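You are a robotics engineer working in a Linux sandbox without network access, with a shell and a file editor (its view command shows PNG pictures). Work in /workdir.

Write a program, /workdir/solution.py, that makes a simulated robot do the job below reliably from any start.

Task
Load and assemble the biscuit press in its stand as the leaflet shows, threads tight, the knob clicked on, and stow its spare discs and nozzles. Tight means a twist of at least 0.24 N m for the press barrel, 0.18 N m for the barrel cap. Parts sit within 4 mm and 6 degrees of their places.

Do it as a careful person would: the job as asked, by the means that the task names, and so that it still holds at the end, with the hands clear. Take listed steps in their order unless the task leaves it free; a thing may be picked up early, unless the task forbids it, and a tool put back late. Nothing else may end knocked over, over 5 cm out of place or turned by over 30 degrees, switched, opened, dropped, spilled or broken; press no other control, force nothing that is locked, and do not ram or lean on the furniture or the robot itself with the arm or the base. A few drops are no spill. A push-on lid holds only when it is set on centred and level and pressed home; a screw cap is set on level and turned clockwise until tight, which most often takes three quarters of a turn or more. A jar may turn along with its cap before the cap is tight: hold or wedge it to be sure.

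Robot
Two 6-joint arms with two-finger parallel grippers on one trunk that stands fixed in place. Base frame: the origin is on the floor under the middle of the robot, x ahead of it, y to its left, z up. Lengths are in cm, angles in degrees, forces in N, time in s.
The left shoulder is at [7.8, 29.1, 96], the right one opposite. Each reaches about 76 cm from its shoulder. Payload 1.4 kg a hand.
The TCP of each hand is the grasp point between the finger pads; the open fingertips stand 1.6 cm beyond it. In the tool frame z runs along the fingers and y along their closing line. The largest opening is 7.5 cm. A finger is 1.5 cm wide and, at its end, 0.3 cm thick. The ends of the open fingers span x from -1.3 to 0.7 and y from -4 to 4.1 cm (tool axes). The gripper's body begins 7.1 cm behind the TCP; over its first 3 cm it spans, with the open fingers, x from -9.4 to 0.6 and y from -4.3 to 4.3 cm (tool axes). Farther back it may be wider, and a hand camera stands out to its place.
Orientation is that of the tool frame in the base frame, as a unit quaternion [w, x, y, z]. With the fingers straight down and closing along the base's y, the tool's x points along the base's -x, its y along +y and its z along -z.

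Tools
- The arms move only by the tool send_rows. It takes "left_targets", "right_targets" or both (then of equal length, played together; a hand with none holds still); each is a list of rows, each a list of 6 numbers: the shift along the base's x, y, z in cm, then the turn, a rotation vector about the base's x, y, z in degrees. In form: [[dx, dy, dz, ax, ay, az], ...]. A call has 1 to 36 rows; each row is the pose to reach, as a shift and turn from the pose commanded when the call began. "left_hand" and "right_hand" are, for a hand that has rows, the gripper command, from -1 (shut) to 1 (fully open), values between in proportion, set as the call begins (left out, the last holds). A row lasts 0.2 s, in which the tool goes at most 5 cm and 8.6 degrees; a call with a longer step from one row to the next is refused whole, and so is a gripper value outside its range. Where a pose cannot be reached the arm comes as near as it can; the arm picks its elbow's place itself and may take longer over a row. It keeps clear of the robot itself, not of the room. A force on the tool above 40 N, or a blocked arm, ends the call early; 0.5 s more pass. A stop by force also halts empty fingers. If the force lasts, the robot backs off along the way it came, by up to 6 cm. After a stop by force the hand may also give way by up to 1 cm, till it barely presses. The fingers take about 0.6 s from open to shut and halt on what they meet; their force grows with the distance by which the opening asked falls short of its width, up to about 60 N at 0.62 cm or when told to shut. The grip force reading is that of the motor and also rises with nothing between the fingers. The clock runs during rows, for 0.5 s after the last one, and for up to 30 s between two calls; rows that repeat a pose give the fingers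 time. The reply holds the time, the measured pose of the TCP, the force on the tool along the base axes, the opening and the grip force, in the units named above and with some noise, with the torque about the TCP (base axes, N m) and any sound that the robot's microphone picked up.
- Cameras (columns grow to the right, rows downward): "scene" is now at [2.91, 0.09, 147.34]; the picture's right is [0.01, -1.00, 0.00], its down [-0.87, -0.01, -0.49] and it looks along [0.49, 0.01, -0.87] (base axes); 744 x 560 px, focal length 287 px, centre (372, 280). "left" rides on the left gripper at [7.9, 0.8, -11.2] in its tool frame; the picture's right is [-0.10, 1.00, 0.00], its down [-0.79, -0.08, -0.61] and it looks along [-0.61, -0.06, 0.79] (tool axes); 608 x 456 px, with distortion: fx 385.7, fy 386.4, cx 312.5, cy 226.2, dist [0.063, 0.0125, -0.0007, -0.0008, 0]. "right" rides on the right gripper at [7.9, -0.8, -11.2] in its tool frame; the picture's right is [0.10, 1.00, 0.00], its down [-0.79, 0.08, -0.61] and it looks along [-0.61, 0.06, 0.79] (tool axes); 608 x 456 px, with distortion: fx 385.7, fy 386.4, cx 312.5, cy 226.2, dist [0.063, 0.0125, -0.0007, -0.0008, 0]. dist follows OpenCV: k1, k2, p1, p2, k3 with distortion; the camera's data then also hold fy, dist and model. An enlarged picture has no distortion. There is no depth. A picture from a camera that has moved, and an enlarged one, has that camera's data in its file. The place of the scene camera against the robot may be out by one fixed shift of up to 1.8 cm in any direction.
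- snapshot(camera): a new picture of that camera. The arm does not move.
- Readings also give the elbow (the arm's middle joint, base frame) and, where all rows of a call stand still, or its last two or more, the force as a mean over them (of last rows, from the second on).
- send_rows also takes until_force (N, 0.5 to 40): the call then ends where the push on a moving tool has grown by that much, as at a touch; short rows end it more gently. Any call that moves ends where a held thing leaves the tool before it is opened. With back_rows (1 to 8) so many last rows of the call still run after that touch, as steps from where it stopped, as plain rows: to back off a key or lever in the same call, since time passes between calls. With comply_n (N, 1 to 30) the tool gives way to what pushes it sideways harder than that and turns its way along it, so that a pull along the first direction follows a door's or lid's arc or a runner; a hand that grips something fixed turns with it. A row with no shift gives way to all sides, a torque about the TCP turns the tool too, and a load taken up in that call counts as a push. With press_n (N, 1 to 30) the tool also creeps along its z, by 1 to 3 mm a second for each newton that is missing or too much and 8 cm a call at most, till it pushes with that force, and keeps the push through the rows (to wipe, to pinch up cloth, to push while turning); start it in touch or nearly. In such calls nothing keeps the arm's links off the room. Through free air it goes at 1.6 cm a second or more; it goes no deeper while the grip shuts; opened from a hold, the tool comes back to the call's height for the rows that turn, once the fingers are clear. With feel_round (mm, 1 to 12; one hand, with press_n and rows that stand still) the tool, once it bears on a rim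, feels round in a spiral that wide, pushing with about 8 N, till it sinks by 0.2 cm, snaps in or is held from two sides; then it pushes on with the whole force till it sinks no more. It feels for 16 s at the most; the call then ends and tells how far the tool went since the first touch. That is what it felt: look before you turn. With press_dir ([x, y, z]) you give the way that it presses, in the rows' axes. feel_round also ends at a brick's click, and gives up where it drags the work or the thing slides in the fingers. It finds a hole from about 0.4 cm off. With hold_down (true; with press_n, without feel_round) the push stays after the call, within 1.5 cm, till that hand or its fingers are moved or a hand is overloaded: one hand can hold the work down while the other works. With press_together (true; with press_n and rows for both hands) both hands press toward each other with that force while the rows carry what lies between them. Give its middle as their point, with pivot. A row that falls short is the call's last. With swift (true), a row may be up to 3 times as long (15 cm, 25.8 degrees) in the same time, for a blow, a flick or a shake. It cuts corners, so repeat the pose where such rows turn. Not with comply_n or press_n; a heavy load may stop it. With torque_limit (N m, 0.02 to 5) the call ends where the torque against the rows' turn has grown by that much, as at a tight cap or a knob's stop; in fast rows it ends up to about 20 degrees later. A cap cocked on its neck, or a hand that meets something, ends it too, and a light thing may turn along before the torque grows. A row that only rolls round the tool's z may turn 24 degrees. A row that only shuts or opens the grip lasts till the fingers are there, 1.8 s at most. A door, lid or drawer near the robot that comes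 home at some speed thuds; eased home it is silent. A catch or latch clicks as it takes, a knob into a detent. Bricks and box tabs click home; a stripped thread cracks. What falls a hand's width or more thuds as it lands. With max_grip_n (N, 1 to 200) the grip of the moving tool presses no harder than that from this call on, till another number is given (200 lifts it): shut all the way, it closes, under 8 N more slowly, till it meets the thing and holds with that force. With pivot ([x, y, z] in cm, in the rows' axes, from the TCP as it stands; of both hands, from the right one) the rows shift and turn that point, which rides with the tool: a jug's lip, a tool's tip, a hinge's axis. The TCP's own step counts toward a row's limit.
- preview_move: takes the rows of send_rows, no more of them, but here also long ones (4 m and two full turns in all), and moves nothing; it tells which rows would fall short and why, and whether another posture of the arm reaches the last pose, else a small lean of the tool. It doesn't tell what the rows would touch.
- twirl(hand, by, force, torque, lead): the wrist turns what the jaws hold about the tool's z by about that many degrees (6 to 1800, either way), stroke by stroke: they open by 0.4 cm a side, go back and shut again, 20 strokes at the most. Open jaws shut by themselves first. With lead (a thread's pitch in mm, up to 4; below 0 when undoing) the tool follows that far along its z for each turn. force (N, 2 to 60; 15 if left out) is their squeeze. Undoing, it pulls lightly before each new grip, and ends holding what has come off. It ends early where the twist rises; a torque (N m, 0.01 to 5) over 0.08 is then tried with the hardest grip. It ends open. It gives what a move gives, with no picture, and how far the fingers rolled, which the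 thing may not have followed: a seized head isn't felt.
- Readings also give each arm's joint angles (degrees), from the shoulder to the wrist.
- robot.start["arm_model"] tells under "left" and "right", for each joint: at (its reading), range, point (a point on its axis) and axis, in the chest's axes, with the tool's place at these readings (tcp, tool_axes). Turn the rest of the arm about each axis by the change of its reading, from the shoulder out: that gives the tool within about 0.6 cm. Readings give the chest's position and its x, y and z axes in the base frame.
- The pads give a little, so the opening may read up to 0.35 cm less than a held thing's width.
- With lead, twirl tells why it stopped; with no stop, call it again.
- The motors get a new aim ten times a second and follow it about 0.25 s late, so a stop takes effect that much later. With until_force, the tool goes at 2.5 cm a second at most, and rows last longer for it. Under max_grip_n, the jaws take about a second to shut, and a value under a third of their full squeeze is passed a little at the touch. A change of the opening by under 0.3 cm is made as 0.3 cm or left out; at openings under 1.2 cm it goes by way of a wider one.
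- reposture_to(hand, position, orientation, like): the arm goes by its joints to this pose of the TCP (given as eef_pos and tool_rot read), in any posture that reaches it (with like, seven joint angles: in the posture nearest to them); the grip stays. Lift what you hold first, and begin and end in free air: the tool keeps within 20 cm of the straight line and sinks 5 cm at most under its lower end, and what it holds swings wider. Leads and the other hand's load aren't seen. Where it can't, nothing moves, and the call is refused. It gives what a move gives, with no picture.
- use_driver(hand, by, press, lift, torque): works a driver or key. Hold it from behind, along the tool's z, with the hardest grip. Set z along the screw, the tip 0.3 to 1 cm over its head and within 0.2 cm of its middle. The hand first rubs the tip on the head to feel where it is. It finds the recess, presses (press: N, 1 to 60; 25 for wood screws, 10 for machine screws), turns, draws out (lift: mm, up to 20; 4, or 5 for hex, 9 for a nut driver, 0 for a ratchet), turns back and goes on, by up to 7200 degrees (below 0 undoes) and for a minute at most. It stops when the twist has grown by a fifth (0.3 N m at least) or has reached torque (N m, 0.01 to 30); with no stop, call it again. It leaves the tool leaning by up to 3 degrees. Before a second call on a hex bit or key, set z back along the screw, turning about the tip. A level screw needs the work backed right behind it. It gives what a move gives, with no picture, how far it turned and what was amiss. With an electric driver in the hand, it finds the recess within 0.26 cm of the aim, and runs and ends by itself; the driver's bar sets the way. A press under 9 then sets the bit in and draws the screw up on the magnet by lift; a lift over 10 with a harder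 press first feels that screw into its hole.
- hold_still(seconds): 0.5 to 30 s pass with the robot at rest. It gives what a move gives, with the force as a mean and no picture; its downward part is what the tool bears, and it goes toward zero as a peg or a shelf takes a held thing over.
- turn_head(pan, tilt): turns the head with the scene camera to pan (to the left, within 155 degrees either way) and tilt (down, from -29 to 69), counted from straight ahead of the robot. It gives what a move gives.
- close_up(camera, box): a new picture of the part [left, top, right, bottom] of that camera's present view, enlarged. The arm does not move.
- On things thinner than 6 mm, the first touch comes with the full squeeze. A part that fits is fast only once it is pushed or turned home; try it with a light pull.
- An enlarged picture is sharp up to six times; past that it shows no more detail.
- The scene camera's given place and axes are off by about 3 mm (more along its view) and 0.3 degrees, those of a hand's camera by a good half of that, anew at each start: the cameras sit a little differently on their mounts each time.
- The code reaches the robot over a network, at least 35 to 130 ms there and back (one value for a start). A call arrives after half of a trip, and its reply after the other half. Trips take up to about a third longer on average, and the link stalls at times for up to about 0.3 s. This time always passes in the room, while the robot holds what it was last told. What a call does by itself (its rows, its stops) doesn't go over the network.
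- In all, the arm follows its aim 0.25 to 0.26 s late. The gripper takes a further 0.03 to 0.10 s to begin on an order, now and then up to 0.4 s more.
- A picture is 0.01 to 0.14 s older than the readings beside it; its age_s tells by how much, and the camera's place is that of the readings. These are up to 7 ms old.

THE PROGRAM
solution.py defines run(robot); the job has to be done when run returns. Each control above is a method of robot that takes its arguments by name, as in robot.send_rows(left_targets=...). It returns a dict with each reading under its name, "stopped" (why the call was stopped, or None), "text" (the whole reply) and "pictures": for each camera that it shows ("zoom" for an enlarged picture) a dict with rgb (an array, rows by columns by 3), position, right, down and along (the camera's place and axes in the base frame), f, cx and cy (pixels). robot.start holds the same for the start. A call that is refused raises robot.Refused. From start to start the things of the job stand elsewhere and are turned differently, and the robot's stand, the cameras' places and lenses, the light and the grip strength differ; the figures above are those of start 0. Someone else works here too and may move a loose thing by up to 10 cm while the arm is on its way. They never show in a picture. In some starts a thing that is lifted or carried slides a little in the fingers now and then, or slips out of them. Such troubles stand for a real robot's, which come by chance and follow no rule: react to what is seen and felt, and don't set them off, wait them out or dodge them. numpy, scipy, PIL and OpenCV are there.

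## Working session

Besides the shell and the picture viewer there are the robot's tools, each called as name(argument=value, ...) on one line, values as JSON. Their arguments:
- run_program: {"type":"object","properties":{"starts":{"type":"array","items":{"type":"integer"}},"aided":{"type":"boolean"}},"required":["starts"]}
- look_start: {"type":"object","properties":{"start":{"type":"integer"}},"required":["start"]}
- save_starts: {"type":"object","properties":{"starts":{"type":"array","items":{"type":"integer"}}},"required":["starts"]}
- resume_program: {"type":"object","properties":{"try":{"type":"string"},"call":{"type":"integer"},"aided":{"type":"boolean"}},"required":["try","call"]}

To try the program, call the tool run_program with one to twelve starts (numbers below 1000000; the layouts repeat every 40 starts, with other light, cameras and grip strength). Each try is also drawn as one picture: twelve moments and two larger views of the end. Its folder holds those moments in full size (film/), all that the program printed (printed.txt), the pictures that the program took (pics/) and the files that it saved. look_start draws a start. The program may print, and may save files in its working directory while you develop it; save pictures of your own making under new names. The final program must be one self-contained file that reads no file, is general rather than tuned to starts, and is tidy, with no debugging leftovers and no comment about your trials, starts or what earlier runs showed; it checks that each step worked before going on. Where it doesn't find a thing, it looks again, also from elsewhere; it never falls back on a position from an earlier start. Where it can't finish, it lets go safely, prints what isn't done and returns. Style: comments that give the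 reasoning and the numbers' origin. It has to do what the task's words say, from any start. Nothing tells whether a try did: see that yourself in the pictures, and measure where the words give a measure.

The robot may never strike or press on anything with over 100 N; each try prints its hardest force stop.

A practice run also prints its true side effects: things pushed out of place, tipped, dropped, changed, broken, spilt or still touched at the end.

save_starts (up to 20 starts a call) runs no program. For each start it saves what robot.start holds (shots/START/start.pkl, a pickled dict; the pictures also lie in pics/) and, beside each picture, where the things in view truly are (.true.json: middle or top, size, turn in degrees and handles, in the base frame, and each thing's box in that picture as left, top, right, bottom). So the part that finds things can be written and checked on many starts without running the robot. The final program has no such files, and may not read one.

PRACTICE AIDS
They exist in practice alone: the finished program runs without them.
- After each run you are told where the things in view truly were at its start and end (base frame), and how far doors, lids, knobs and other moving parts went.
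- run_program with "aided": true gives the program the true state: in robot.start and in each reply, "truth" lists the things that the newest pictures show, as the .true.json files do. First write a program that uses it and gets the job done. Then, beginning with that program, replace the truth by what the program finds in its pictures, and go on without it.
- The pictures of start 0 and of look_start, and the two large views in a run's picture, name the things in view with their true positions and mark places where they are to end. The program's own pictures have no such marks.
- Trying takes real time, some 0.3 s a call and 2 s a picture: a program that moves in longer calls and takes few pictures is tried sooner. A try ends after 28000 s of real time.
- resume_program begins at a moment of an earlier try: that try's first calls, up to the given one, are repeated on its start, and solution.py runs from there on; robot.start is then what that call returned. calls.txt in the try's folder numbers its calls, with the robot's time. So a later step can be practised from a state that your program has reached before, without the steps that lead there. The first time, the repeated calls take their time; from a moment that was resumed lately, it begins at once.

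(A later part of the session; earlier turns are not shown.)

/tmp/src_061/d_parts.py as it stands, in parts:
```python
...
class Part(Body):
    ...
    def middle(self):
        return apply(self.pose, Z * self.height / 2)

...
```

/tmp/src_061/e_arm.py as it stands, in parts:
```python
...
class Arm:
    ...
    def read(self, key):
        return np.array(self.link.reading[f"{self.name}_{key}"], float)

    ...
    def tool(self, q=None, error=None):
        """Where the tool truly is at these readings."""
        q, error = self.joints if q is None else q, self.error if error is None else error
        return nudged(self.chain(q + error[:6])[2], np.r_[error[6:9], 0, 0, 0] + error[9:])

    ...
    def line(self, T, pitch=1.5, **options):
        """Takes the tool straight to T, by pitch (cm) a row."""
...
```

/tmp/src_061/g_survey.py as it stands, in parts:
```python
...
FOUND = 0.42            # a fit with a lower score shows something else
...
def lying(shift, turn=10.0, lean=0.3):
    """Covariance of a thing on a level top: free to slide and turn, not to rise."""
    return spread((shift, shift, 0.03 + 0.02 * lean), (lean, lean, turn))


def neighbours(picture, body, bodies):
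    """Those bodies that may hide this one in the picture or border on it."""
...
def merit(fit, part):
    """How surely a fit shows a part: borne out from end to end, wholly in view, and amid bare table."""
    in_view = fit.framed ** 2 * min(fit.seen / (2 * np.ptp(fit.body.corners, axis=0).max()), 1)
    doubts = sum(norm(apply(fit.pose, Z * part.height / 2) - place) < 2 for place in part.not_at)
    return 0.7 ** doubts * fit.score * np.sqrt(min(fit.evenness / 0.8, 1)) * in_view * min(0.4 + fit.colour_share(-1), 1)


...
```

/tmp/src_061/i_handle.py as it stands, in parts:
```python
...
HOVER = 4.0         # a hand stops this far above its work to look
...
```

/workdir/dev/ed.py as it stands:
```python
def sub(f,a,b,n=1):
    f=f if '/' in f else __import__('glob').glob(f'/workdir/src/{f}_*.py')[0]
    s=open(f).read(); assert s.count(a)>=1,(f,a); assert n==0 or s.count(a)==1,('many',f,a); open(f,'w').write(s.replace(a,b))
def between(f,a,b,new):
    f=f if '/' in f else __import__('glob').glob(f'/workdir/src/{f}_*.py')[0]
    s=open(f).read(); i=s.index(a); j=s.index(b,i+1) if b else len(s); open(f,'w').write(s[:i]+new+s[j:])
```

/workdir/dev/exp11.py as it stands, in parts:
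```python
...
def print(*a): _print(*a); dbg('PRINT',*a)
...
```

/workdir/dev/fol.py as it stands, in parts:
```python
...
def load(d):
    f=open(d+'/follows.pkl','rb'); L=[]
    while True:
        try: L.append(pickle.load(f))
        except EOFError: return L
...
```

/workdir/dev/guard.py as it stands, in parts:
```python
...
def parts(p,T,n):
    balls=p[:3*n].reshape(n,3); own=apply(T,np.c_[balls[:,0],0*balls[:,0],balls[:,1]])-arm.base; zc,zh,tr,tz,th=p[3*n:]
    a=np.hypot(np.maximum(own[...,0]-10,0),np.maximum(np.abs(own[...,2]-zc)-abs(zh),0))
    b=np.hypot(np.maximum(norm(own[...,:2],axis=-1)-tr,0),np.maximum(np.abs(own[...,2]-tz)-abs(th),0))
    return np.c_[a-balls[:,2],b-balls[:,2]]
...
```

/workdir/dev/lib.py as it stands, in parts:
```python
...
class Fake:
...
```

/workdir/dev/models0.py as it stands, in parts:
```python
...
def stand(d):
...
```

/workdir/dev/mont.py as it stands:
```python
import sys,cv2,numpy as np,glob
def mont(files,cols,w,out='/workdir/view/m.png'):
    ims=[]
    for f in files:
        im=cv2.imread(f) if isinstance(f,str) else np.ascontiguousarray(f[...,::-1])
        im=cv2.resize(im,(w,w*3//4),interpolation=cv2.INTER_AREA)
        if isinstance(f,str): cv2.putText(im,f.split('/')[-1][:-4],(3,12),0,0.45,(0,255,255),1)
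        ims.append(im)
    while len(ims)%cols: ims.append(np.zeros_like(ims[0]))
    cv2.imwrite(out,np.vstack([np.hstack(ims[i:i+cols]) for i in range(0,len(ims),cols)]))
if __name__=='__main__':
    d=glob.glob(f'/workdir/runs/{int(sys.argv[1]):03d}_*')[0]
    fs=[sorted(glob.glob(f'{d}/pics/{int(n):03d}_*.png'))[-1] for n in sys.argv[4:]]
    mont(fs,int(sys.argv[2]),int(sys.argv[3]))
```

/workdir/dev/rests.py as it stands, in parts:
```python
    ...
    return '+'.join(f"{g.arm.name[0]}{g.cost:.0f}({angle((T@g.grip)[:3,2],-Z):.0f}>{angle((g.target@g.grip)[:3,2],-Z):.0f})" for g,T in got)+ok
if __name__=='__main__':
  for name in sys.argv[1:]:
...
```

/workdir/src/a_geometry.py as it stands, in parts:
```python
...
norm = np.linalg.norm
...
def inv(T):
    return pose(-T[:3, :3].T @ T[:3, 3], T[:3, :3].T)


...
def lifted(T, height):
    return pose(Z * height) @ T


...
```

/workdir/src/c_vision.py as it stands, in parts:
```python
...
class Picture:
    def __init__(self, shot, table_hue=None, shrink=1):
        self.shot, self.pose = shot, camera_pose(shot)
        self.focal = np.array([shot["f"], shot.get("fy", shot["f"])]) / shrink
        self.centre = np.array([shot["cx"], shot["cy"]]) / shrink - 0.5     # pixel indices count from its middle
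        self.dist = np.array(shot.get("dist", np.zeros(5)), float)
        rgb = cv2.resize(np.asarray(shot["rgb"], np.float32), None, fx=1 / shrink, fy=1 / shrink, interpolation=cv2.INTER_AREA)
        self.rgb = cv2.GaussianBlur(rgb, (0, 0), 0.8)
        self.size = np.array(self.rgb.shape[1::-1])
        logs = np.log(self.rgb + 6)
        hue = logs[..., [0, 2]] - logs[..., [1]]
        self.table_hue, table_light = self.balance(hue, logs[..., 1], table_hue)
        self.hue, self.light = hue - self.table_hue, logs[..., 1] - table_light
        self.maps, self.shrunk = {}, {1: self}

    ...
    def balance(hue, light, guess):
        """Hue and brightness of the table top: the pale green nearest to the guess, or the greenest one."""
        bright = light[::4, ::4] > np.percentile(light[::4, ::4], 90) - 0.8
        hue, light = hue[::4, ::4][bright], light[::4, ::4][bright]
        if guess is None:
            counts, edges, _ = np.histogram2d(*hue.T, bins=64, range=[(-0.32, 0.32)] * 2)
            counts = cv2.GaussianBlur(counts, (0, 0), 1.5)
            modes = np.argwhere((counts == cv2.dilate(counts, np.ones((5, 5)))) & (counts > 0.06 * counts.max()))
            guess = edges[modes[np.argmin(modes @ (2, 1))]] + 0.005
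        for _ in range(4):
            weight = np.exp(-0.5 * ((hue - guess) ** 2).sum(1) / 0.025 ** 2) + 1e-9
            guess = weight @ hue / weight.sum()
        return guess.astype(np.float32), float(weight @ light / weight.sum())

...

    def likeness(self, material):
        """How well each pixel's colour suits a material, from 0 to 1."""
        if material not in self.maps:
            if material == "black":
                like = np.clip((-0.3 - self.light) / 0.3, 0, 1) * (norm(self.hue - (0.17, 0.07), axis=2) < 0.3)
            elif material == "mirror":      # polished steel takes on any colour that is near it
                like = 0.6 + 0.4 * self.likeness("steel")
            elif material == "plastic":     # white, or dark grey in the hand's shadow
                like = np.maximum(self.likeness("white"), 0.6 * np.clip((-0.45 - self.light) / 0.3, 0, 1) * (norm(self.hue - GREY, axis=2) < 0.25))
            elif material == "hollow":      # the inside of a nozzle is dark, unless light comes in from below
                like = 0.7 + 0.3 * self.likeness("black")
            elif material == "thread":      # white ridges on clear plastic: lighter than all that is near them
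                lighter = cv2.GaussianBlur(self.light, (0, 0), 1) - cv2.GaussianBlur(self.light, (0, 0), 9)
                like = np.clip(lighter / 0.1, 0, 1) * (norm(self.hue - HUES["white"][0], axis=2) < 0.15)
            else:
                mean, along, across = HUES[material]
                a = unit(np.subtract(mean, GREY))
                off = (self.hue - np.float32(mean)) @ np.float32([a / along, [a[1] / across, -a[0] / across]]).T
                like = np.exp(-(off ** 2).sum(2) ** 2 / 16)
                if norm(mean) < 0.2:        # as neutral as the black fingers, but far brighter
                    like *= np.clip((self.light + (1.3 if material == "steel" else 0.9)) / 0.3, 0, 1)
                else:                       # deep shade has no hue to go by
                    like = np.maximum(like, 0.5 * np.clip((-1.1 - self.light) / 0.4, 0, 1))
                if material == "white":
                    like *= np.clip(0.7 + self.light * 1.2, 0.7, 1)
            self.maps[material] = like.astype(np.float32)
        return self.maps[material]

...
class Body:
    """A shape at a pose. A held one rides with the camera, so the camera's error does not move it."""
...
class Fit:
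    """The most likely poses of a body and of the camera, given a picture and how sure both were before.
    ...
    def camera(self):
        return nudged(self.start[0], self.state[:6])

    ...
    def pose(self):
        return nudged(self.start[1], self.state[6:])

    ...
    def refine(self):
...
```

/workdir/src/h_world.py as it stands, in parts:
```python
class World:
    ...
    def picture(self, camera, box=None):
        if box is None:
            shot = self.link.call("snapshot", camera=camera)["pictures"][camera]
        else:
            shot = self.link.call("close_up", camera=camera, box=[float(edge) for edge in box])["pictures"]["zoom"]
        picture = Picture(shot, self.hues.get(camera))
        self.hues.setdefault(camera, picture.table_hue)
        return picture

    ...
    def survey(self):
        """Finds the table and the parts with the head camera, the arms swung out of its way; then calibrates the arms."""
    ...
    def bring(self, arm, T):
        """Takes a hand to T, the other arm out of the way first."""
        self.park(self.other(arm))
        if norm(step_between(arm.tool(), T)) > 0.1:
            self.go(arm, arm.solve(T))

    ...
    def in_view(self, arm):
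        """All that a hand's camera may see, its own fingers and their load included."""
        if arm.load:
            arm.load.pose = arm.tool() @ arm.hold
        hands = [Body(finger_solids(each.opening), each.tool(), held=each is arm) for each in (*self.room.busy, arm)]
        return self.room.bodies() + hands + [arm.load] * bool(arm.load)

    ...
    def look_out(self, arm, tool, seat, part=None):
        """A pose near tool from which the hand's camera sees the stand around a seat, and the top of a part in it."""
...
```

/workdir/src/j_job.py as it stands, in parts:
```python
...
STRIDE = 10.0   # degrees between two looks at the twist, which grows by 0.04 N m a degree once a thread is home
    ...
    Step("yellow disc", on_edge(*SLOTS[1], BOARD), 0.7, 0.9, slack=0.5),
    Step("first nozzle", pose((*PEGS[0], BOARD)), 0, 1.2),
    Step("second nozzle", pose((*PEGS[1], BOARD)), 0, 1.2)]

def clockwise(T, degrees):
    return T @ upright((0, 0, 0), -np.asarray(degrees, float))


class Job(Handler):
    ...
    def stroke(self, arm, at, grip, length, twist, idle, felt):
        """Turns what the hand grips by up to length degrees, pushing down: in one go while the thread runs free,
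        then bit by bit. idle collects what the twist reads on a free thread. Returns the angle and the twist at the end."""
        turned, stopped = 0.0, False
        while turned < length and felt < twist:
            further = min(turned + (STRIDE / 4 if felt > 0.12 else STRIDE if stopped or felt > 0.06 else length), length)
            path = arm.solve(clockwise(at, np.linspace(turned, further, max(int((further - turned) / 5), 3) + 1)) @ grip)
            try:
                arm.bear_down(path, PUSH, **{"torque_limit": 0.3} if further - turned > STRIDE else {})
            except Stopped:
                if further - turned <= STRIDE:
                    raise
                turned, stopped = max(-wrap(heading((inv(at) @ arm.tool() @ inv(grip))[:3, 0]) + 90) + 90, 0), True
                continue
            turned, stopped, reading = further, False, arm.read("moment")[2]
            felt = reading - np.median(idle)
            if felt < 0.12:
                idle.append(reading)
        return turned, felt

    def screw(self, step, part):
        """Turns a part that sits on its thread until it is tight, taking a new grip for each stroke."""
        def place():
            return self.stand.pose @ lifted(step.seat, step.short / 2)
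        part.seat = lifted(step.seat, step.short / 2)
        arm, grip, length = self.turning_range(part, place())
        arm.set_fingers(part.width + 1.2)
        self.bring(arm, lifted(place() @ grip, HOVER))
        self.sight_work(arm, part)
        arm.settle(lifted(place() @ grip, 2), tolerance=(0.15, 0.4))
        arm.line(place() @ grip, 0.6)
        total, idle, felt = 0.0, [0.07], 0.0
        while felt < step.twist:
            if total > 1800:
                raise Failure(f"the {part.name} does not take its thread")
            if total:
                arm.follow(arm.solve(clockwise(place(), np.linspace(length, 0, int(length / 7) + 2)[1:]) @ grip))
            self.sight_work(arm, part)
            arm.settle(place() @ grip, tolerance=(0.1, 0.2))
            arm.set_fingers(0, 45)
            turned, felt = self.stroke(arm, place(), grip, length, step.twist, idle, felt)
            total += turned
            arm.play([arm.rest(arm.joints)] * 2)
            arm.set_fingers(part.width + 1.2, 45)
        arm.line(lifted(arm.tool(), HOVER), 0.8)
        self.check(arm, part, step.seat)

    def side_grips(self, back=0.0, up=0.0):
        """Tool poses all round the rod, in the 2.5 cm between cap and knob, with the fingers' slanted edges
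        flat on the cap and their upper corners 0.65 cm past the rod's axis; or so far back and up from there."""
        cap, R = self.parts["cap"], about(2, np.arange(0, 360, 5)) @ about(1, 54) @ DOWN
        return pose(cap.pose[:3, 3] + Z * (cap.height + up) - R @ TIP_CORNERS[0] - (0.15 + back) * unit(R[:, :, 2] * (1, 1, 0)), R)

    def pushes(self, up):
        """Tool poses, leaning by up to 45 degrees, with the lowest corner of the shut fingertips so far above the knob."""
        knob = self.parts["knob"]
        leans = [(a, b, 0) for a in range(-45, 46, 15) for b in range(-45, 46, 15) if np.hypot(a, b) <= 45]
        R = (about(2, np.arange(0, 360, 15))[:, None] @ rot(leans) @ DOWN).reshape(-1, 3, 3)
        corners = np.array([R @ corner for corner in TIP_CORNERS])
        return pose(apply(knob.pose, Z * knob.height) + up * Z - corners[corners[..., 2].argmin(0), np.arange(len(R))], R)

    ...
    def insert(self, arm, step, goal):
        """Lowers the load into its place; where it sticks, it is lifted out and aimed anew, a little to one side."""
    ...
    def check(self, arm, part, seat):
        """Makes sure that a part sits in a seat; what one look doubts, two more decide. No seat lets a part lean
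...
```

```bash
cd /workdir; cat > /tmp/e1.py <<'EOF'
exec(open('/workdir/dev/ed.py').read())
sub('j','''        then bit by bit. idle collects what the twist reads on a free thread. Returns the angle and the twist at the end."""''',
'''        then bit by bit. idle collects what the twist reads on a free thread. Returns the angle and the twist at the end.
        A stop takes effect 0.3 s late, so the rows are 3 degrees short: the twist then overshoots by under 0.2 N m."""''')
sub('j','''(STRIDE / 4 if felt > 0.12 else STRIDE if stopped or felt > 0.06 else length)''','''(STRIDE / 4 if stopped or felt > 0.12 else STRIDE if felt > 0.06 else length)''')
sub('j','''max(int((further - turned) / 5), 3) + 1)''','''max(int((further - turned) / 3), 3) + 1)''')
sub('j','''        arm.line(lifted(arm.tool(), HOVER), 0.8)
        self.check(arm, part, step.seat)
''','''        arm.line(lifted(arm.tool(), HOVER), 0.8)
        self.sight_turned_stand(arm, step.seat)
        self.check(arm, part, step.seat)

    def sight_turned_stand(self, arm, seat):
        """Finds out how far the stand has turned along with the last twist of a thread."""
        self.bring(arm, self.look_out(arm, arm.tool(), seat))
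        picture = self.picture(arm.name)
        picture.pose, covariance, _ = arm.camera()
        others = neighbours(picture, self.stand, self.in_view(arm))
        fits = [Fit(picture, Body(self.stand.solids, T), lying(0.15, 1.5, 0.01), others, covariance).refine()
                for T in clockwise(self.stand.pose @ seat, np.arange(0, 22, 3)) @ inv(seat)]
        best = max(fits, key=lambda fit: fit.score)
        if best.score > max(1.15 * fits[0].score, FOUND):
            self.stand.pose = best.pose
''')
EOF
python3 /tmp/e1.py; cat dev/expo.py; cat dev/lib.py; ls runs/062_start50/pics shots/50 shots/50/pics
```

```text
import cv2,numpy as np,glob,sys
rows=[]
for n in sorted(int(d.split('/')[1]) for d in glob.glob('shots/*')):
    ims=[cv2.imread(f'shots/{n}/pics/000_{c}.png') for c in('scene','left','right')]
    rows.append((n,[int(np.percentile(i[...,1],75)) for i in ims],[round(float((i.max(2)>=253).mean()),2) for i in ims]))
p=np.array([r[1] for r in rows]); print(len(rows),'p75 green: min',p.min(0),'5%',np.percentile(p,5,axis=0),'med',np.median(p,0),'95%',np.percentile(p,95,axis=0),'max',p.max(0))
for r in rows:
    if max(r[2])>0.05 or min(r[1])<100: print(r)
import glob,pickle,sys,time,json
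for _f in sorted(glob.glob('/workdir/src/[a-z]_*.py')): exec(compile(open(_f).read(),_f,'exec'))
sys.path.insert(0,'/workdir/dev')
from mont import mont
np.set_printoptions(precision=2,suppress=True,linewidth=200)
exec(open('/workdir/dev/draw.py').read())
class Fake:
    def __init__(s,n): s.start=pickle.load(open(f'/workdir/shots/{n}/start.pkl','rb'))
def load_log(n): return pickle.load(open(glob.glob(f'/workdir/runs/{n:03d}_*')[0]+'/log.pkl','rb'))
def load_fit(path):
    d=pickle.load(open(path,'rb')); run=path.split('/ov/')[0]; n=int(path.split('/')[-1][:4])
    fs=[f'{run}/ov/{n:04d}.png']
    shot=dict(d['shot'],rgb=cv2.imread(fs[0])[...,::-1].copy()); pic=Picture(shot,d['hue']); pic.pose=d['start'][0]
    def body(nm,T,held):
        b=Body(finger_solids(d['opening']),T) if nm=='hand' else make_parts()[nm]; b.pose=T; b.held=held; return b
    C=np.linalg.inv(d['prior'])
    return d,Fit(pic,body(d['name'],d['start'][1],d['held']),C[6:,6:],[body(*o) for o in d['others']],C[:6,:6])
def layout(n):
    T={}
    for c in ('scene','left','right'):
        for t in json.load(open(f'/workdir/shots/{n}/pics/000_{c}.true.json'))['things']:
            T[(t['name'],tuple(t['centre']))]=t
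    return list(T.values())
def stand_of(n):
    t=[t for t in layout(n) if t['name']=='press stand']
    return upright((*t[0]['centre'][:2],73),t[0]['yaw']) if t else None
def from_state(path,n=0):
    j=Job(Fake(n)); st=pickle.load(open(path,'rb')); j.room.__dict__.update(st['room']); j.hues=st['hues']
    for k,d in st['parts'].items(): j.parts[k].__dict__.update(d); j.parts[k].carrier=j.parts.get(d['carrier'])
    for a,d in zip(j.arms,st['arms']): a.__dict__.update(d); a.load=j.parts[d['load']] if d['load'] else None
    return j
runs/062_start50/pics:
000_left.json
000_left.png
000_right.json
000_right.png
000_scene.json
000_scene.png
007_scene.json
007_scene.png
008_zoom.json
008_zoom.png
009_zoom.json
009_zoom.png
010_zoom.json
010_zoom.png
011_zoom.json
011_zoom.png

shots/50:
pics
start.pkl

shots/50/pics:
000_left.json
000_left.png
000_left.true.json
000_right.json
000_right.png
000_right.true.json
000_scene.json
000_scene.png
000_scene.true.json
```

```bash
cd /workdir; python3 - <<'EOF'
import cv2,numpy as np,glob
fs=sorted(glob.glob('runs/062_start50/pics/*.png'))
print(fs)
ims=[cv2.resize(cv2.imread(f),(744,560)) for f in fs if 'scene' in f or 'zoom' in f][:4]
cv2.imwrite('view/m.png',np.vstack([np.hstack(ims[:2]),np.hstack(ims[2:4])]))
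EOF
```

```text
['runs/062_start50/pics/000_left.png', 'runs/062_start50/pics/000_right.png', 'runs/062_start50/pics/000_scene.png', 'runs/062_start50/pics/007_scene.png', 'runs/062_start50/pics/008_zoom.png', 'runs/062_start50/pics/009_zoom.png', 'runs/062_start50/pics/010_zoom.png', 'runs/062_start50/pics/011_zoom.png']
```

View /workdir/view/m.png

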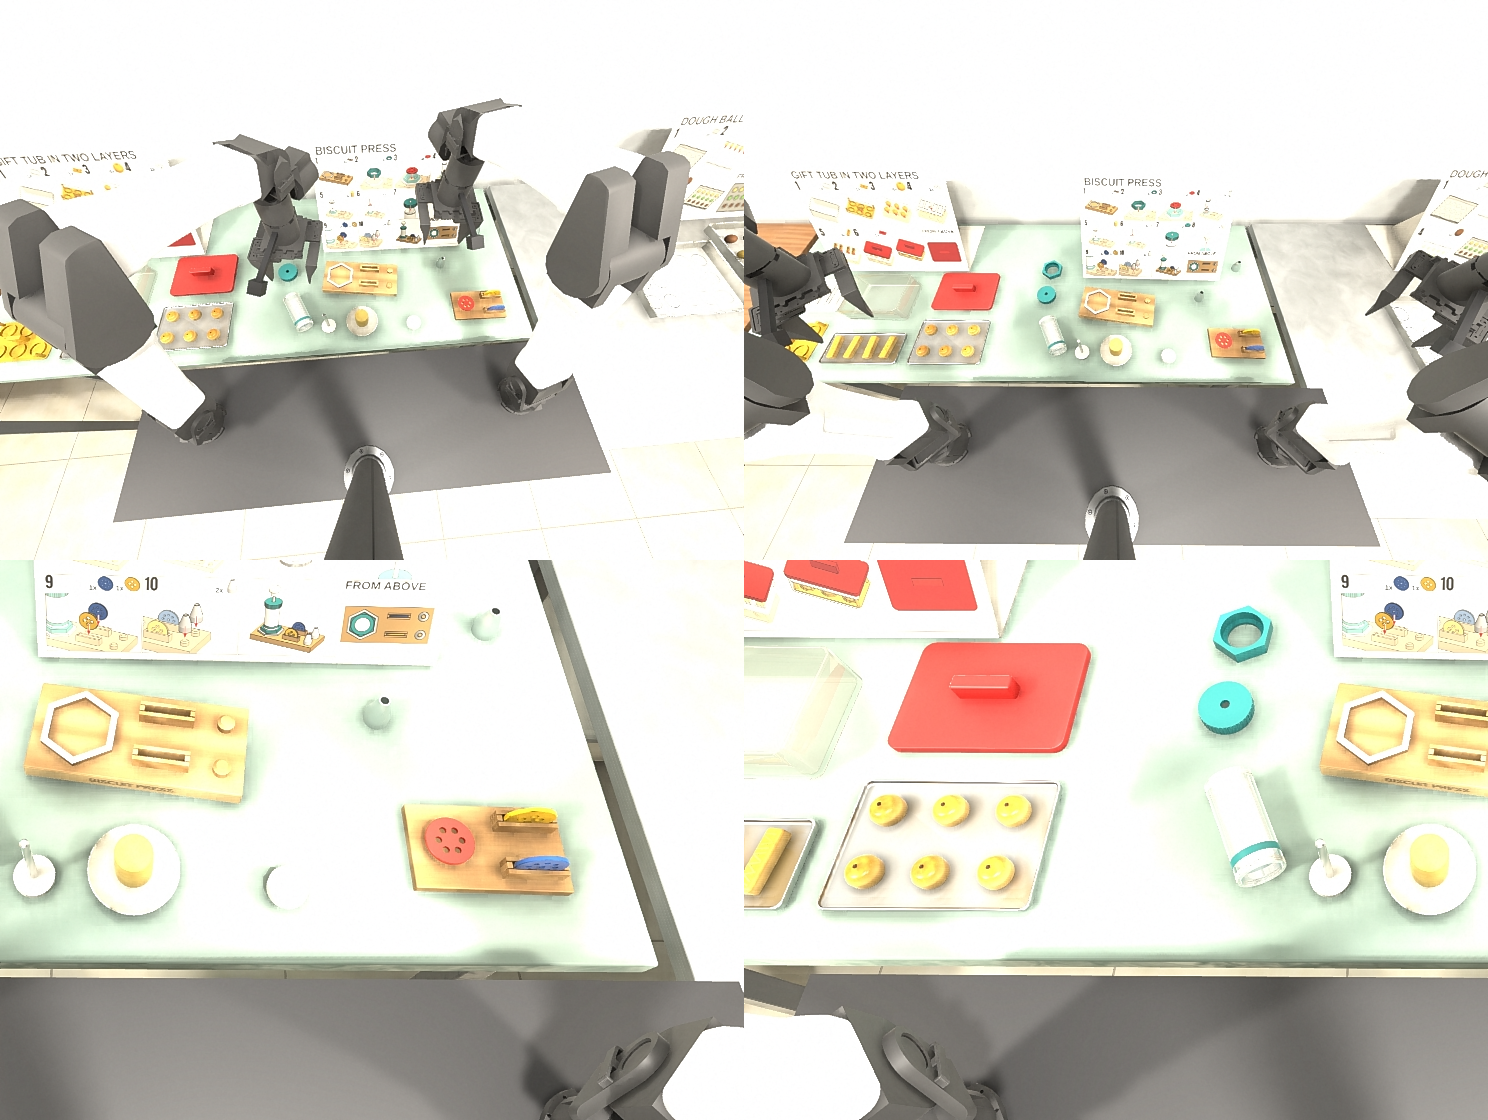

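```bash
cd /workdir; cat > dev/replay.py <<'EOF'
exec(open('/workdir/dev/lib.py').read())
def shot_of(run,name):
    d=json.load(open(f'/workdir/runs/{run}/pics/{name}.json')); d['rgb']=cv2.imread(f'/workdir/runs/{run}/pics/{name}.png')[...,::-1].copy(); return d
def survey_shots(run):
    fs=sorted(f.split('/')[-1][:-4] for f in glob.glob(f'/workdir/runs/{run}/pics/*.png'))
    ov=[f for f in fs if 'scene' in f][1]; z=[f for f in fs if 'zoom' in f][:4]
    return shot_of(run,ov),[shot_of(run,f) for f in z]
EOF
python3 - <<'EOF'
exec(open('/workdir/dev/replay.py').read())
for run in ('062_start50','049_start4','062_start51'):
    ov,zs=survey_shots(run)
    o=Picture(ov); print(run,'hue',o.table_hue,'sat',[(np.asarray(s['rgb']).max(2)>=250).mean().round(2) for s in [ov]+zs], 'mean',[np.asarray(s['rgb']).mean().round() for s in [ov]+zs])
    ts=[Picture(z,o.table_hue) for z in zs]; print([t.table_hue for t in ts])
    if run.endswith('50'):
        for t in ts[:1]:
            for (x,y) in ((150,190),(60,150),(200,170),(450,250),(500,300),(300,150),(200,350),(20,380)):
                print((x,y),t.rgb[y,x],t.hue[y,x],t.light[y,x])
        ims=[np.asarray(z['rgb'])[...,::-1] for z in zs[2:]]
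        cv2.imwrite('/workdir/view/m.png',np.hstack(ims))
print({k:v for k,v in ov.items() if k!='rgb'})
EOF
```

```text
062_start50 hue [-0.08 -0.11] sat [np.float64(0.62), np.float64(0.59), np.float64(0.61), np.float64(0.84), np.float64(0.84)] mean [np.float64(212.0), np.float64(207.0), np.float64(205.0), np.float64(238.0), np.float64(233.0)]
[array([-0.08, -0.12], dtype=float32), array([-0.08, -0.11], dtype=float32), array([-0.07, -0.11], dtype=float32), array([-0.08, -0.11], dtype=float32)]
(150, 190) [243.13 218.33 163.73] [ 0.18 -0.16] -0.031761646
(60, 150) [249.85 204.72 141.14] [ 0.27 -0.24] -0.09434652
(200, 170) [254.98 249.27 167.1 ] [ 0.1  -0.27] 0.09743357
(450, 250) [254.87 254.74 177.39] [ 0.08 -0.24] 0.11863232
(500, 300) [205.69 157.59 102.37] [ 0.34 -0.3 ] -0.34751034
(300, 150) [254.99 254.82 248.15] [0.08 0.09] 0.11895275
(200, 350) [254.82 255.   254.82] [0.08 0.12] 0.11963558
(20, 380) [195.5  217.09 190.22] [-0.02 -0.01] -0.037326813
049_start4 hue [-0.08 -0.09] sat [np.float64(0.32), np.float64(0.18), np.float64(0.25), np.float64(0.14), np.float64(0.14)] mean [np.float64(188.0), np.float64(177.0), np.float64(175.0), np.float64(182.0), np.float64(183.0)]
[array([-0.07, -0.09], dtype=float32), array([-0.07, -0.09], dtype=float32), array([-0.08, -0.09], dtype=float32), array([-0.08, -0.09], dtype=float32)]
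062_start51 hue [-0.11 -0.08] sat [np.float64(0.0), np.float64(0.0), np.float64(0.0), np.float64(0.0), np.float64(0.0)] mean [np.float64(125.0), np.float64(111.0), np.float64(116.0), np.float64(134.0), np.float64(145.0)]
[array([-0.1 , -0.08], dtype=float32), array([-0.11, -0.08], dtype=float32), array([-0.11, -0.09], dtype=float32), array([-0.11, -0.08], dtype=float32)]
{'position': [3.26, -0.01, 147.67], 'right': [-0.001, -1.0, 0.0], 'down': [-0.8474, 0.0009, -0.5309], 'along': [0.5309, -0.0005, -0.8474], 'f': 287.6, 'cx': 372.0, 'cy': 280.0, 'age_s': 0.093}
```

View /workdir/view/m.png

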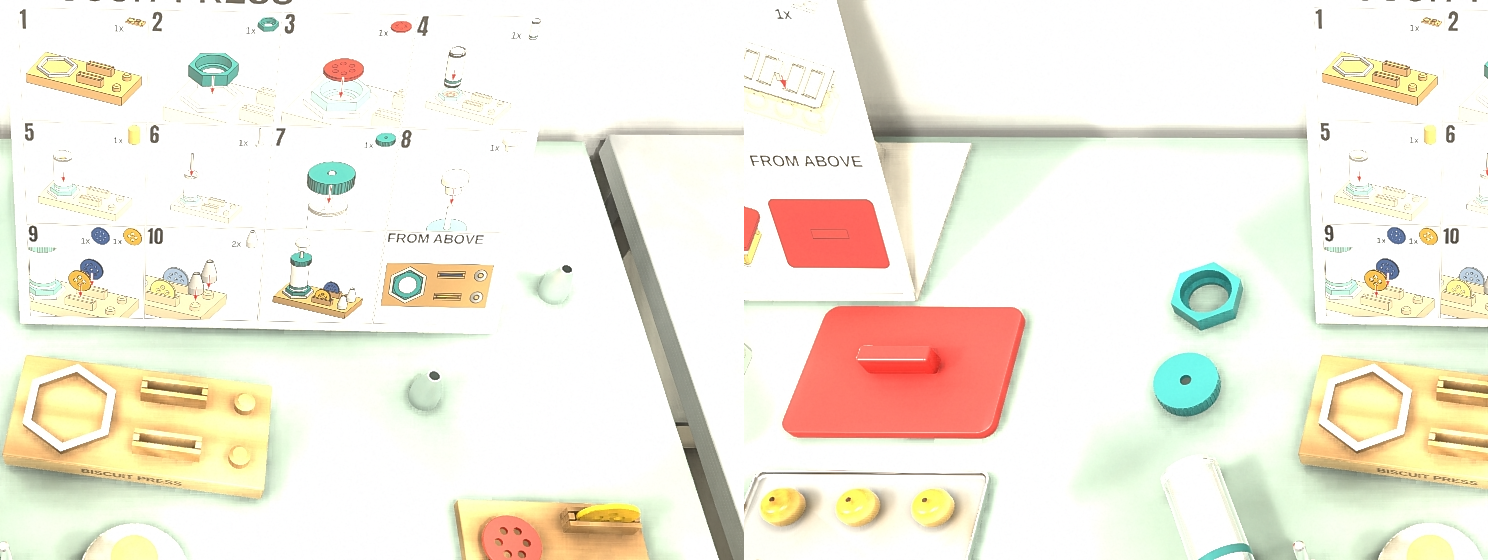

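```bash
cd /workdir; ls dev; ls runs | wc -l; ls -d runs/0[456]*start* | tr '\n' ' '; ls runs/062_start51; cat src/f_plan.py | sed -n 1,110p
```

```text
an1.py
an10.py
an11.py
an12.py
an13.py
an14.py
an15.py
an16.py
an17.py
an18.py
an19.py
an2.pkl
an2.py
an20.py
an21.py
an22.py
an23.py
an24.py
an25.py
an26.py
an27.py
an28.py
an3.py
an4.pkl
an4.py
an5.py
an6.py
an7.pkl
an7.py
an8.py
an9.py
bar.py
bar2.py
base0.py
chart.py
dbg.py
draw.py
drop.py
ed.py
exp1.py
exp10.py
exp11.py
exp12.py
exp13.py
exp14.py
exp15.py
exp16.py
exp17.py
exp18.py
exp19.py
exp2.py
exp20.py
exp21.py
exp22.py
exp23.py
exp3.py
exp4.py
exp5.py
exp6.py
exp7.py
exp8.py
exp9.py
expo.py
fallen.py
fol.npy
fol.py
fol2.py
fol3.py
fol4.py
guard.py
hb.py
hues.pkl
ins.py
kin0.py
knobfit.py
lib.py
log.sh
mk.sh
models0.py
mont.py
ov.py
plans.py
red.py
replay.py
rests.py
resume.txt
ringz.py
slot.py
surv.py
v.py
why.py
zoomfit.py
114
runs/040_start1 runs/041_start1 runs/042_start4 runs/042_start5 runs/043_start0 runs/043_start1 runs/043_start10 runs/043_start11 runs/043_start12 runs/043_start13 runs/043_start2 runs/043_start3 runs/043_start6 runs/043_start7 runs/043_start8 runs/043_start9 runs/044_start16 runs/044_start19 runs/044_start22 runs/044_start30 runs/044_start5 runs/045_start19 runs/046_start12 runs/046_start19 runs/046_start3 runs/046_start38 runs/046_start4 runs/046_start8 runs/047_start19 runs/048_start7 runs/049_start19 runs/049_start2 runs/049_start3 runs/049_start38 runs/049_start4 runs/049_start8 runs/050_start0 runs/050_start17 runs/050_start19 runs/050_start22 runs/050_start31 runs/050_start38 runs/051_start31 runs/052_start1 runs/052_start6 runs/052_start7 runs/053_start6 runs/053_start7 runs/054_start7 runs/055_start17 runs/055_start7 runs/056_start17 runs/056_start20 runs/056_start22 runs/056_start33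 runs/056_start38 runs/056_start7 runs/057_start33 runs/057_start6 runs/057_start7 runs/058_start33 runs/058_start7 runs/059_start6 runs/059_start7 runs/060_start41 runs/060_start46 runs/061_start49 runs/062_start49 runs/062_start50 runs/062_start51 runs/062_start53 runs/062_start54 runs/062_start55 calls.txt
dbg.txt
end.png
film
film.png
follows.pkl
ov
pics
printed.txt
solution.py
state_19.pkl
state_212.pkl
state_239.pkl
state_276.pkl
state_380.pkl
state_469.pkl
state_497.pkl
state_50.pkl
state_528.pkl
state_555.pkl
state_589.pkl
state_86.pkl

# ---------------------------------------------------------------------------
# Planning: how to hold a part, and how to get there without touching anything.
# ---------------------------------------------------------------------------

# Balls (x, y, z, radius) that cover the hand in the tool frame, with a margin on all but the fingers.
FINGER_BALLS = np.array([(0.55, 0.14, 1.45, 0.16), (-0.6, 0.14, 1.45, 0.16), (0.45, 0.2, 0.6, 0.25), (-1.2, 0.2, 0.6, 0.25),
                         (0.35, 0.3, -0.6, 0.35), (-2.0, 0.3, -0.6, 0.35), (0.1, 0.7, -2.4, 0.7), (-2.8, 0.6, -2.4, 0.7),
                         (-0.3, 1.1, -4.8, 1.1), (-2.4, 1.0, -4.8, 1.1), (-4.5, 0.9, -4.8, 1.1)])
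HAND_BALLS = np.array([(x, y, -8.9, 2.6) for x in (-7.7, -4.4, -1.1) for y in (-2.8, 0, 2.8)]
                      + [(x, y, -7.4, 1.0) for x in (-9.2, 0.4) for y in (-4.2, 4.2)]
                      + [(-4.4, 0, -13, 4.5), (-4.4, 0, -18, 5.0), (8.4, 0, -12.2, 2.9), (5.2, 0, -13, 1.8), (2, 0, -13.3, 1.8)])
# The robot's mounting plate overhangs the table. Its front edge, underside and top, as preview_move shows them:
PLATE_EDGE, PLATE_BOTTOM, PLATE_TOP = 16.0, 79.5, 85.5
LEAN = 0.5      # the leaflets lean back by this much for each cm of height


def drawn_up(tool, height):
    """A tool pose raised by so much: straight up or, near the robot, along the fingers and out from under its plate."""
    along = tool[..., :3, 2] / np.minimum(tool[..., 2:3, 2], -0.7)
    return pose(height * np.where(tool[..., :1, 3] < PLATE_EDGE + 8, along, Z)) @ tool


def gaps_to_robot(points, shoulder):
    """How far points are from the robot's plate and from one of its shoulders."""
    to_plate = np.hypot(np.maximum(points[..., 0] - PLATE_EDGE, 0), points[..., 2] - points[..., 2].clip(PLATE_BOTTOM, PLATE_TOP))
    local = points - shoulder
    to_shoulder = np.hypot(np.maximum(norm(local[..., :2], axis=-1) - 6.3, 0), local[..., 2] - local[..., 2].clip(-10, 2))
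    return np.minimum(to_plate, to_shoulder)


def hand_balls(opening):
    fingers = FINGER_BALLS + (0, opening / 2, 0, 0)
    return np.vstack([fingers, fingers * (1, -1, 1, 1), HAND_BALLS])


def load_balls(part, hold):
    """Balls round the corners of a part that sits at pose hold in the tool frame."""
    corners = np.vstack([solid.corners[::2] for solid in part.solids] + [Z * part.height / 2])
    return np.c_[apply(hold, corners), np.full(len(corners), 0.05)]


def arm_balls(arm, q, balls):
    """Centres and radii of the hand's balls and of three round the forearm, at each set of joint angles."""
    elbow, wrist, _ = arm.chain(q + arm.error[:6])
    links = np.stack([wrist + share * (elbow - wrist) for share in (0, 0.3, 0.6)], 1) + arm.error[6:9]
    centres = np.concatenate([apply(arm.tool(q), balls[:, :3]), links], 1)
    return centres.reshape(-1, 3), np.tile(np.r_[balls[:, 3], 5.5, 5, 5], len(q))


def gaps_to(body, centres, radii):
    """How far each ball is from a body; only roughly if that is more than 3 cm."""
    local = apply(inv(body.pose), centres)
    gaps = norm(np.maximum(np.maximum(body.corners.min(0) - local, local - body.corners.max(0)), 0), axis=1) - radii
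    near = np.flatnonzero(gaps < 3)
    if len(near):
        exact = np.min([(local[near] @ s.planes[:, :3].T - s.planes[:, 3]).max(1) for s in body.solids], axis=0)
        gaps[near] = np.maximum(exact - radii[near], np.where(gaps[near] > -radii[near], gaps[near], -np.inf))
    return gaps


class Room:
    """Everything a hand has to keep clear of."""
    CELL, CORNER, SHAPE = 0.5, np.array([5.0, -75.0]), (190, 320)       # a map of the table top

    def __init__(self, parts):
        self.parts, self.table = parts, None
        self.backdrop = np.full(self.SHAPE, 50.0)       # distance to the foot of the leaflets and the wall
        self.bare = np.zeros(self.SHAPE)                # distance to the nearest spot that is not bare table
        self.beyond = np.zeros(self.SHAPE)              # distance beyond the table's edge
        self.busy = {}                                  # balls round an arm that stays at its work, by arm

    def look_up(self, chart, xy):
        cells = ((xy - self.CORNER) / self.CELL + 0.5).astype(int)
        return chart[np.clip(cells[..., 0], 0, self.SHAPE[0] - 1), np.clip(cells[..., 1], 0, self.SHAPE[1] - 1)]

    def bodies(self, *left_out):
        return [p for p in self.parts.values() if p.pose is not None and not p.held and p not in left_out]

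    def gaps_to_backdrop(self, points):
        return self.look_up(self.backdrop, points[..., :2] - LEAN * (points[..., 2:] - self.table) * (1, 0))

    def open_view(self, arm, tools, points):
        """By how many degrees the lines of sight from a hand's camera to points pass the robot and the leaflets."""
        eyes = (tools @ arm.mount)[..., None, :3, 3]
        sights = np.linspace(0.05, 0.7, 9)[:, None] * (points[..., None, :] - eyes)
        gaps = np.minimum(gaps_to_robot(eyes + sights, arm.base), self.gaps_to_backdrop(eyes + sights))
        return np.degrees(gaps / norm(sights, axis=-1)).min(-1)

    def clearance(self, arm, q, balls, bodies):
        """The least gap between the arm, at each set of joint angles, and the room."""
        centres, radii = arm_balls(arm, q, balls)
        gaps = np.minimum(centres[:, 2] - self.table, self.gaps_to_backdrop(centres)) - radii
        for body in bodies + [part.ghost for part in self.parts.values() if part.ghost]:
            gaps = np.minimum(gaps, gaps_to(body, centres, radii))
        for other in self.busy.keys() - {arm}:
            gaps = np.minimum(gaps, (cdist(centres, self.busy[other][0]) - self.busy[other][1]).min(1) - radii)
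        gaps = gaps.reshape(len(q), -1).min(1)
        # The robot keeps 0.5 cm between the hand and its own plate and shoulder, and judges that by the joints' aims.
        for joints in (q + DRAG[0] * (0, 1, 1, 0, 0, 0), q + arm.error[:6]):
            own = gaps_to_robot(apply(arm.chain(joints)[2], balls[:, :3]), arm.base) - balls[:, 3]
            gaps = np.minimum(gaps, (own.min(1) - 0.6) / 2)
        return gaps

    def cost(self, arm, poses, balls, bodies, margin=0.6):
        """How awkward each tool pose is: inf if out of reach or colliding, else from 0 up."""
        q = arm.solve(poses.reshape(-1, 4, 4))
        slack = np.nan_to_num(np.minimum(q - LOWEST, HIGHEST - q), nan=-1.0)
        slack[:, 2] -= 22       # near full stretch the elbow has to turn far for the smallest move
        cost, fine = np.full(len(q), np.inf), slack.min(1) > 3
```

```bash
cd /workdir; cat > dev/surv2.py <<'EOF'
# offline head survey on saved pictures: surv2.py [gain=G] run...   (gain brightens the pictures to mimic overexposure)
exec(open('/workdir/dev/replay.py').read())
class Done(Exception): pass
def offline(run,gain=1.0):
    ov,zs=survey_shots(run)
    if gain!=1:
        g=gain*200/np.percentile(ov['rgb'][240:370,300:480,1],60) if gain>0 else 1
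        for s in [ov]+zs: s['rgb']=np.clip(s['rgb']*g,0,255).astype(np.uint8)
    j=Job(Fake(0)); q=[ov]+zs
    def call(control,**k):
        if control=='snapshot': return {'pictures':{'scene':q.pop(0)}}
        if control=='close_up': return {'pictures':{'zoom':q.pop(0)}}
    j.link.call=call
    for a in j.arms: a.follow=lambda *a,**k:None; a.reset_aim=lambda:None
    def stop(*a,**k): raise Done
    j.calibrate=stop; j.views=stop; M={}
    acc=j.accept
    def accept(part,fits,needed=FOUND):
        M[part.name]=max([merit(f,part) for f in fits],default=0); return acc(part,fits,needed)
    j.accept=accept
    try: j.survey()
    except (Done,Failure): pass
    return j,M
if __name__=='__main__':
    gain=1.0; ims=[]
    for run in sys.argv[1:]:
        if run.startswith('gain='): gain=float(run[5:]); continue
        j,M=offline(run,gain)
        ref=sorted(glob.glob(f'/workdir/runs/{run}/state_*.pkl'),key=lambda f:int(f.split('_')[-1][:-4]))
        ref=pickle.load(open(ref[0],'rb')) if ref else None
        def err(n,p):
            if p.pose is None: return 'NONE'
            if ref is None or ref['parts'][n]['pose'] is None: return str(p.middle[:2].round())
            if 'nozzle' in n: e=min(norm(p.pose[:2,3]-ref['parts'][m]['pose'][:2,3]) for m in ('first nozzle','second nozzle') if ref['parts'][m]['pose'] is not None)
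            else: e=norm(p.pose[:2,3]-ref['parts'][n]['pose'][:2,3])
            return '' if e<1 else f'OFF{e:.0f}'
        print(run,gain,f'{j.room.table:.1f}',' '.join(f"{n[:4]}:{M.get(n,-1):.2f}{err(n,p)}".replace('-1.00','') for n,p in j.parts.items()),flush=True)
        R=j.room; im=np.dstack([np.clip(R.bare*40,0,255),np.clip(R.backdrop*40,0,255),(R.beyond>0)*255]).astype(np.uint8)[::-1,::-1]
        if ref: r=ref['room']; im=np.hstack([im,np.dstack([np.clip(r['bare']*40,0,255),np.clip(r['backdrop']*40,0,255),(r['beyond']>0)*255]).astype(np.uint8)[::-1,::-1]])
        else: im=np.hstack([im,im*0])
        ims.append(im)
    if len(ims)%2: ims.append(ims[0]*0)
    cv2.imwrite('/workdir/view/m.png',np.vstack([np.hstack(ims[k:k+2]) for k in range(0,len(ims),2)]))
EOF
time python3 dev/surv2.py 062_start50 049_start4 062_start51 gain=1.3 062_start51 062_start53 062_start54
```

```text
062_start50 1.0 73.0 stan:0.25NONE dryi:NONE sauc:NONE ring:NONE cap:NONE barr:NONE doug:NONE plun:NONE knob:NONE red :NONE blue:NONE yell:NONE firs:NONE seco:NONE
049_start4 1.0 73.7 stan:0.82 dryi:0.63 sauc: ring:0.82 cap:0.77 barr:0.51 doug:0.58 plun:0.67 knob:0.50 red : blue: yell: firs:0.73 seco:0.70
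062_start51 1.0 73.6 stan:0.78 dryi:0.64 sauc: ring:0.79 cap:0.78 barr:0.59 doug:0.58 plun:0.77 knob:0.63 red : blue: yell: firs:0.70 seco:0.63
062_start51 1.3 73.0 stan:0.00NONE dryi:NONE sauc:NONE ring:NONE cap:NONE barr:NONE doug:NONE plun:NONE knob:NONE red :NONE blue:NONE yell:NONE firs:NONE seco:NONE
062_start53 1.3 73.0 stan:0.00NONE dryi:NONE sauc:NONE ring:NONE cap:NONE barr:NONE doug:NONE plun:NONE knob:NONE red :NONE blue:NONE yell:NONE firs:NONE seco:NONE
062_start54 1.3 73.0 stan:0.00NONE dryi:NONE sauc:NONE ring:NONE cap:NONE barr:NONE doug:NONE plun:NONE knob:NONE red :NONE blue:NONE yell:NONE firs:NONE seco:NONE
real	0m56.627s
user	0m56.469s
sys	0m0.531s
```

```bash
cd /workdir; cat > /tmp/e2.py <<'EOF'
exec(open('/workdir/dev/ed.py').read())
sub('c','''        logs = np.log(self.rgb + 6)
        hue = logs[..., [0, 2]] - logs[..., [1]]
        self.table_hue, table_light = self.balance(hue, logs[..., 1], table_hue)
        self.hue, self.light = hue - self.table_hue, logs[..., 1] - table_light
''','''        self.logs, self.burnt = np.log(self.rgb + 6), self.rgb > 250
        hue = self.logs[..., [0, 2]] - self.logs[..., [1]]
        sound = ~self.burnt.any(2)
        self.table_hue, table_light = self.balance(hue[sound][::15], self.logs[sound][::15, 1], table_hue)
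        self.hue, self.light = hue - self.table_hue, self.logs[..., 1] - table_light
''')
sub('c','''        bright = light[::4, ::4] > np.percentile(light[::4, ::4], 90) - 0.8
        hue, light = hue[::4, ::4][bright], light[::4, ::4][bright]
''','''        bright = light > np.percentile(light, 90) - 0.8
        hue, light = hue[bright], light[bright]
''')
sub('c','''    def likeness(self, material):''','''    def hue_off(self, expected):
        """How far each pixel's hue is from an expected one. A burnt-out channel may truly be up to half as bright again."""
        offsets, logs = np.float32(np.insert(expected + self.table_hue, 1, 0)), self.logs.copy()
        lifted_logs = np.minimum((logs - offsets).max(2, keepdims=True) + offsets, logs + 0.4)
        logs[self.burnt] = lifted_logs[self.burnt]
        return logs[..., [0, 2]] - logs[..., [1]] - offsets[[0, 2]]

    def likeness(self, material):''')
sub('c','''off = (self.hue - np.float32(mean)) @ np.float32''','''off = self.hue_off(mean) @ np.float32''')
EOF
python3 /tmp/e2.py;  time python3 dev/surv2.py 062_start50 049_start4 062_start51 gain=1.2 062_start51 062_start53 062_start54
```

```text
062_start50 1.0 74.1 stan:0.62[39. -0.] dryi:0.44[ 29. -32.] sauc:[27. -0.] ring:0.20NONE cap:0.77[44. 21.] barr:0.47[30. 17.] doug:0.64[27. -0.] plun:0.64[26.  9.] knob:0.22NONE red :[ 29. -29.] blue:[ 26. -36.] yell:[ 31. -36.] firs:0.59[ 43. -25.] seco:0.46[53. -6.]
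049_start4 1.0 73.7 stan:0.82 dryi:0.63 sauc: ring:0.82 cap:0.78 barr:0.51 doug:0.62 plun:0.68 knob:0.29NONE red : blue: yell: firs:0.73 seco:0.70
062_start51 1.0 73.6 stan:0.78 dryi:0.64 sauc: ring:0.79 cap:0.78 barr:0.59 doug:0.58 plun:0.77 knob:0.63 red : blue: yell: firs:0.71 seco:0.65
062_start51 1.2 73.8 stan:0.66 dryi:0.60 sauc: ring:0.26NONE cap:0.66 barr:0.18NONE doug:0.64 plun:0.26NONE knob:0.23NONE red : blue: yell: firs:0.72 seco:0.58
062_start53 1.2 73.5 stan:0.85 dryi:0.55 sauc: ring:0.20NONE cap:0.78 barr:0.38NONE doug:0.47 plun:0.25NONE knob:0.25NONE red : blue: yell: firs:0.53 seco:0.51
062_start54 1.2 73.5 stan:0.82 dryi:0.41NONE sauc: ring:0.00NONE cap:0.13NONE barr:0.17NONE doug:0.55 plun:0.28NONE knob:0.23NONE red :NONE blue:NONE yell:NONE firs:0.67 seco:0.62
real	2m13.511s
user	2m12.053s
sys	0m1.317s
```

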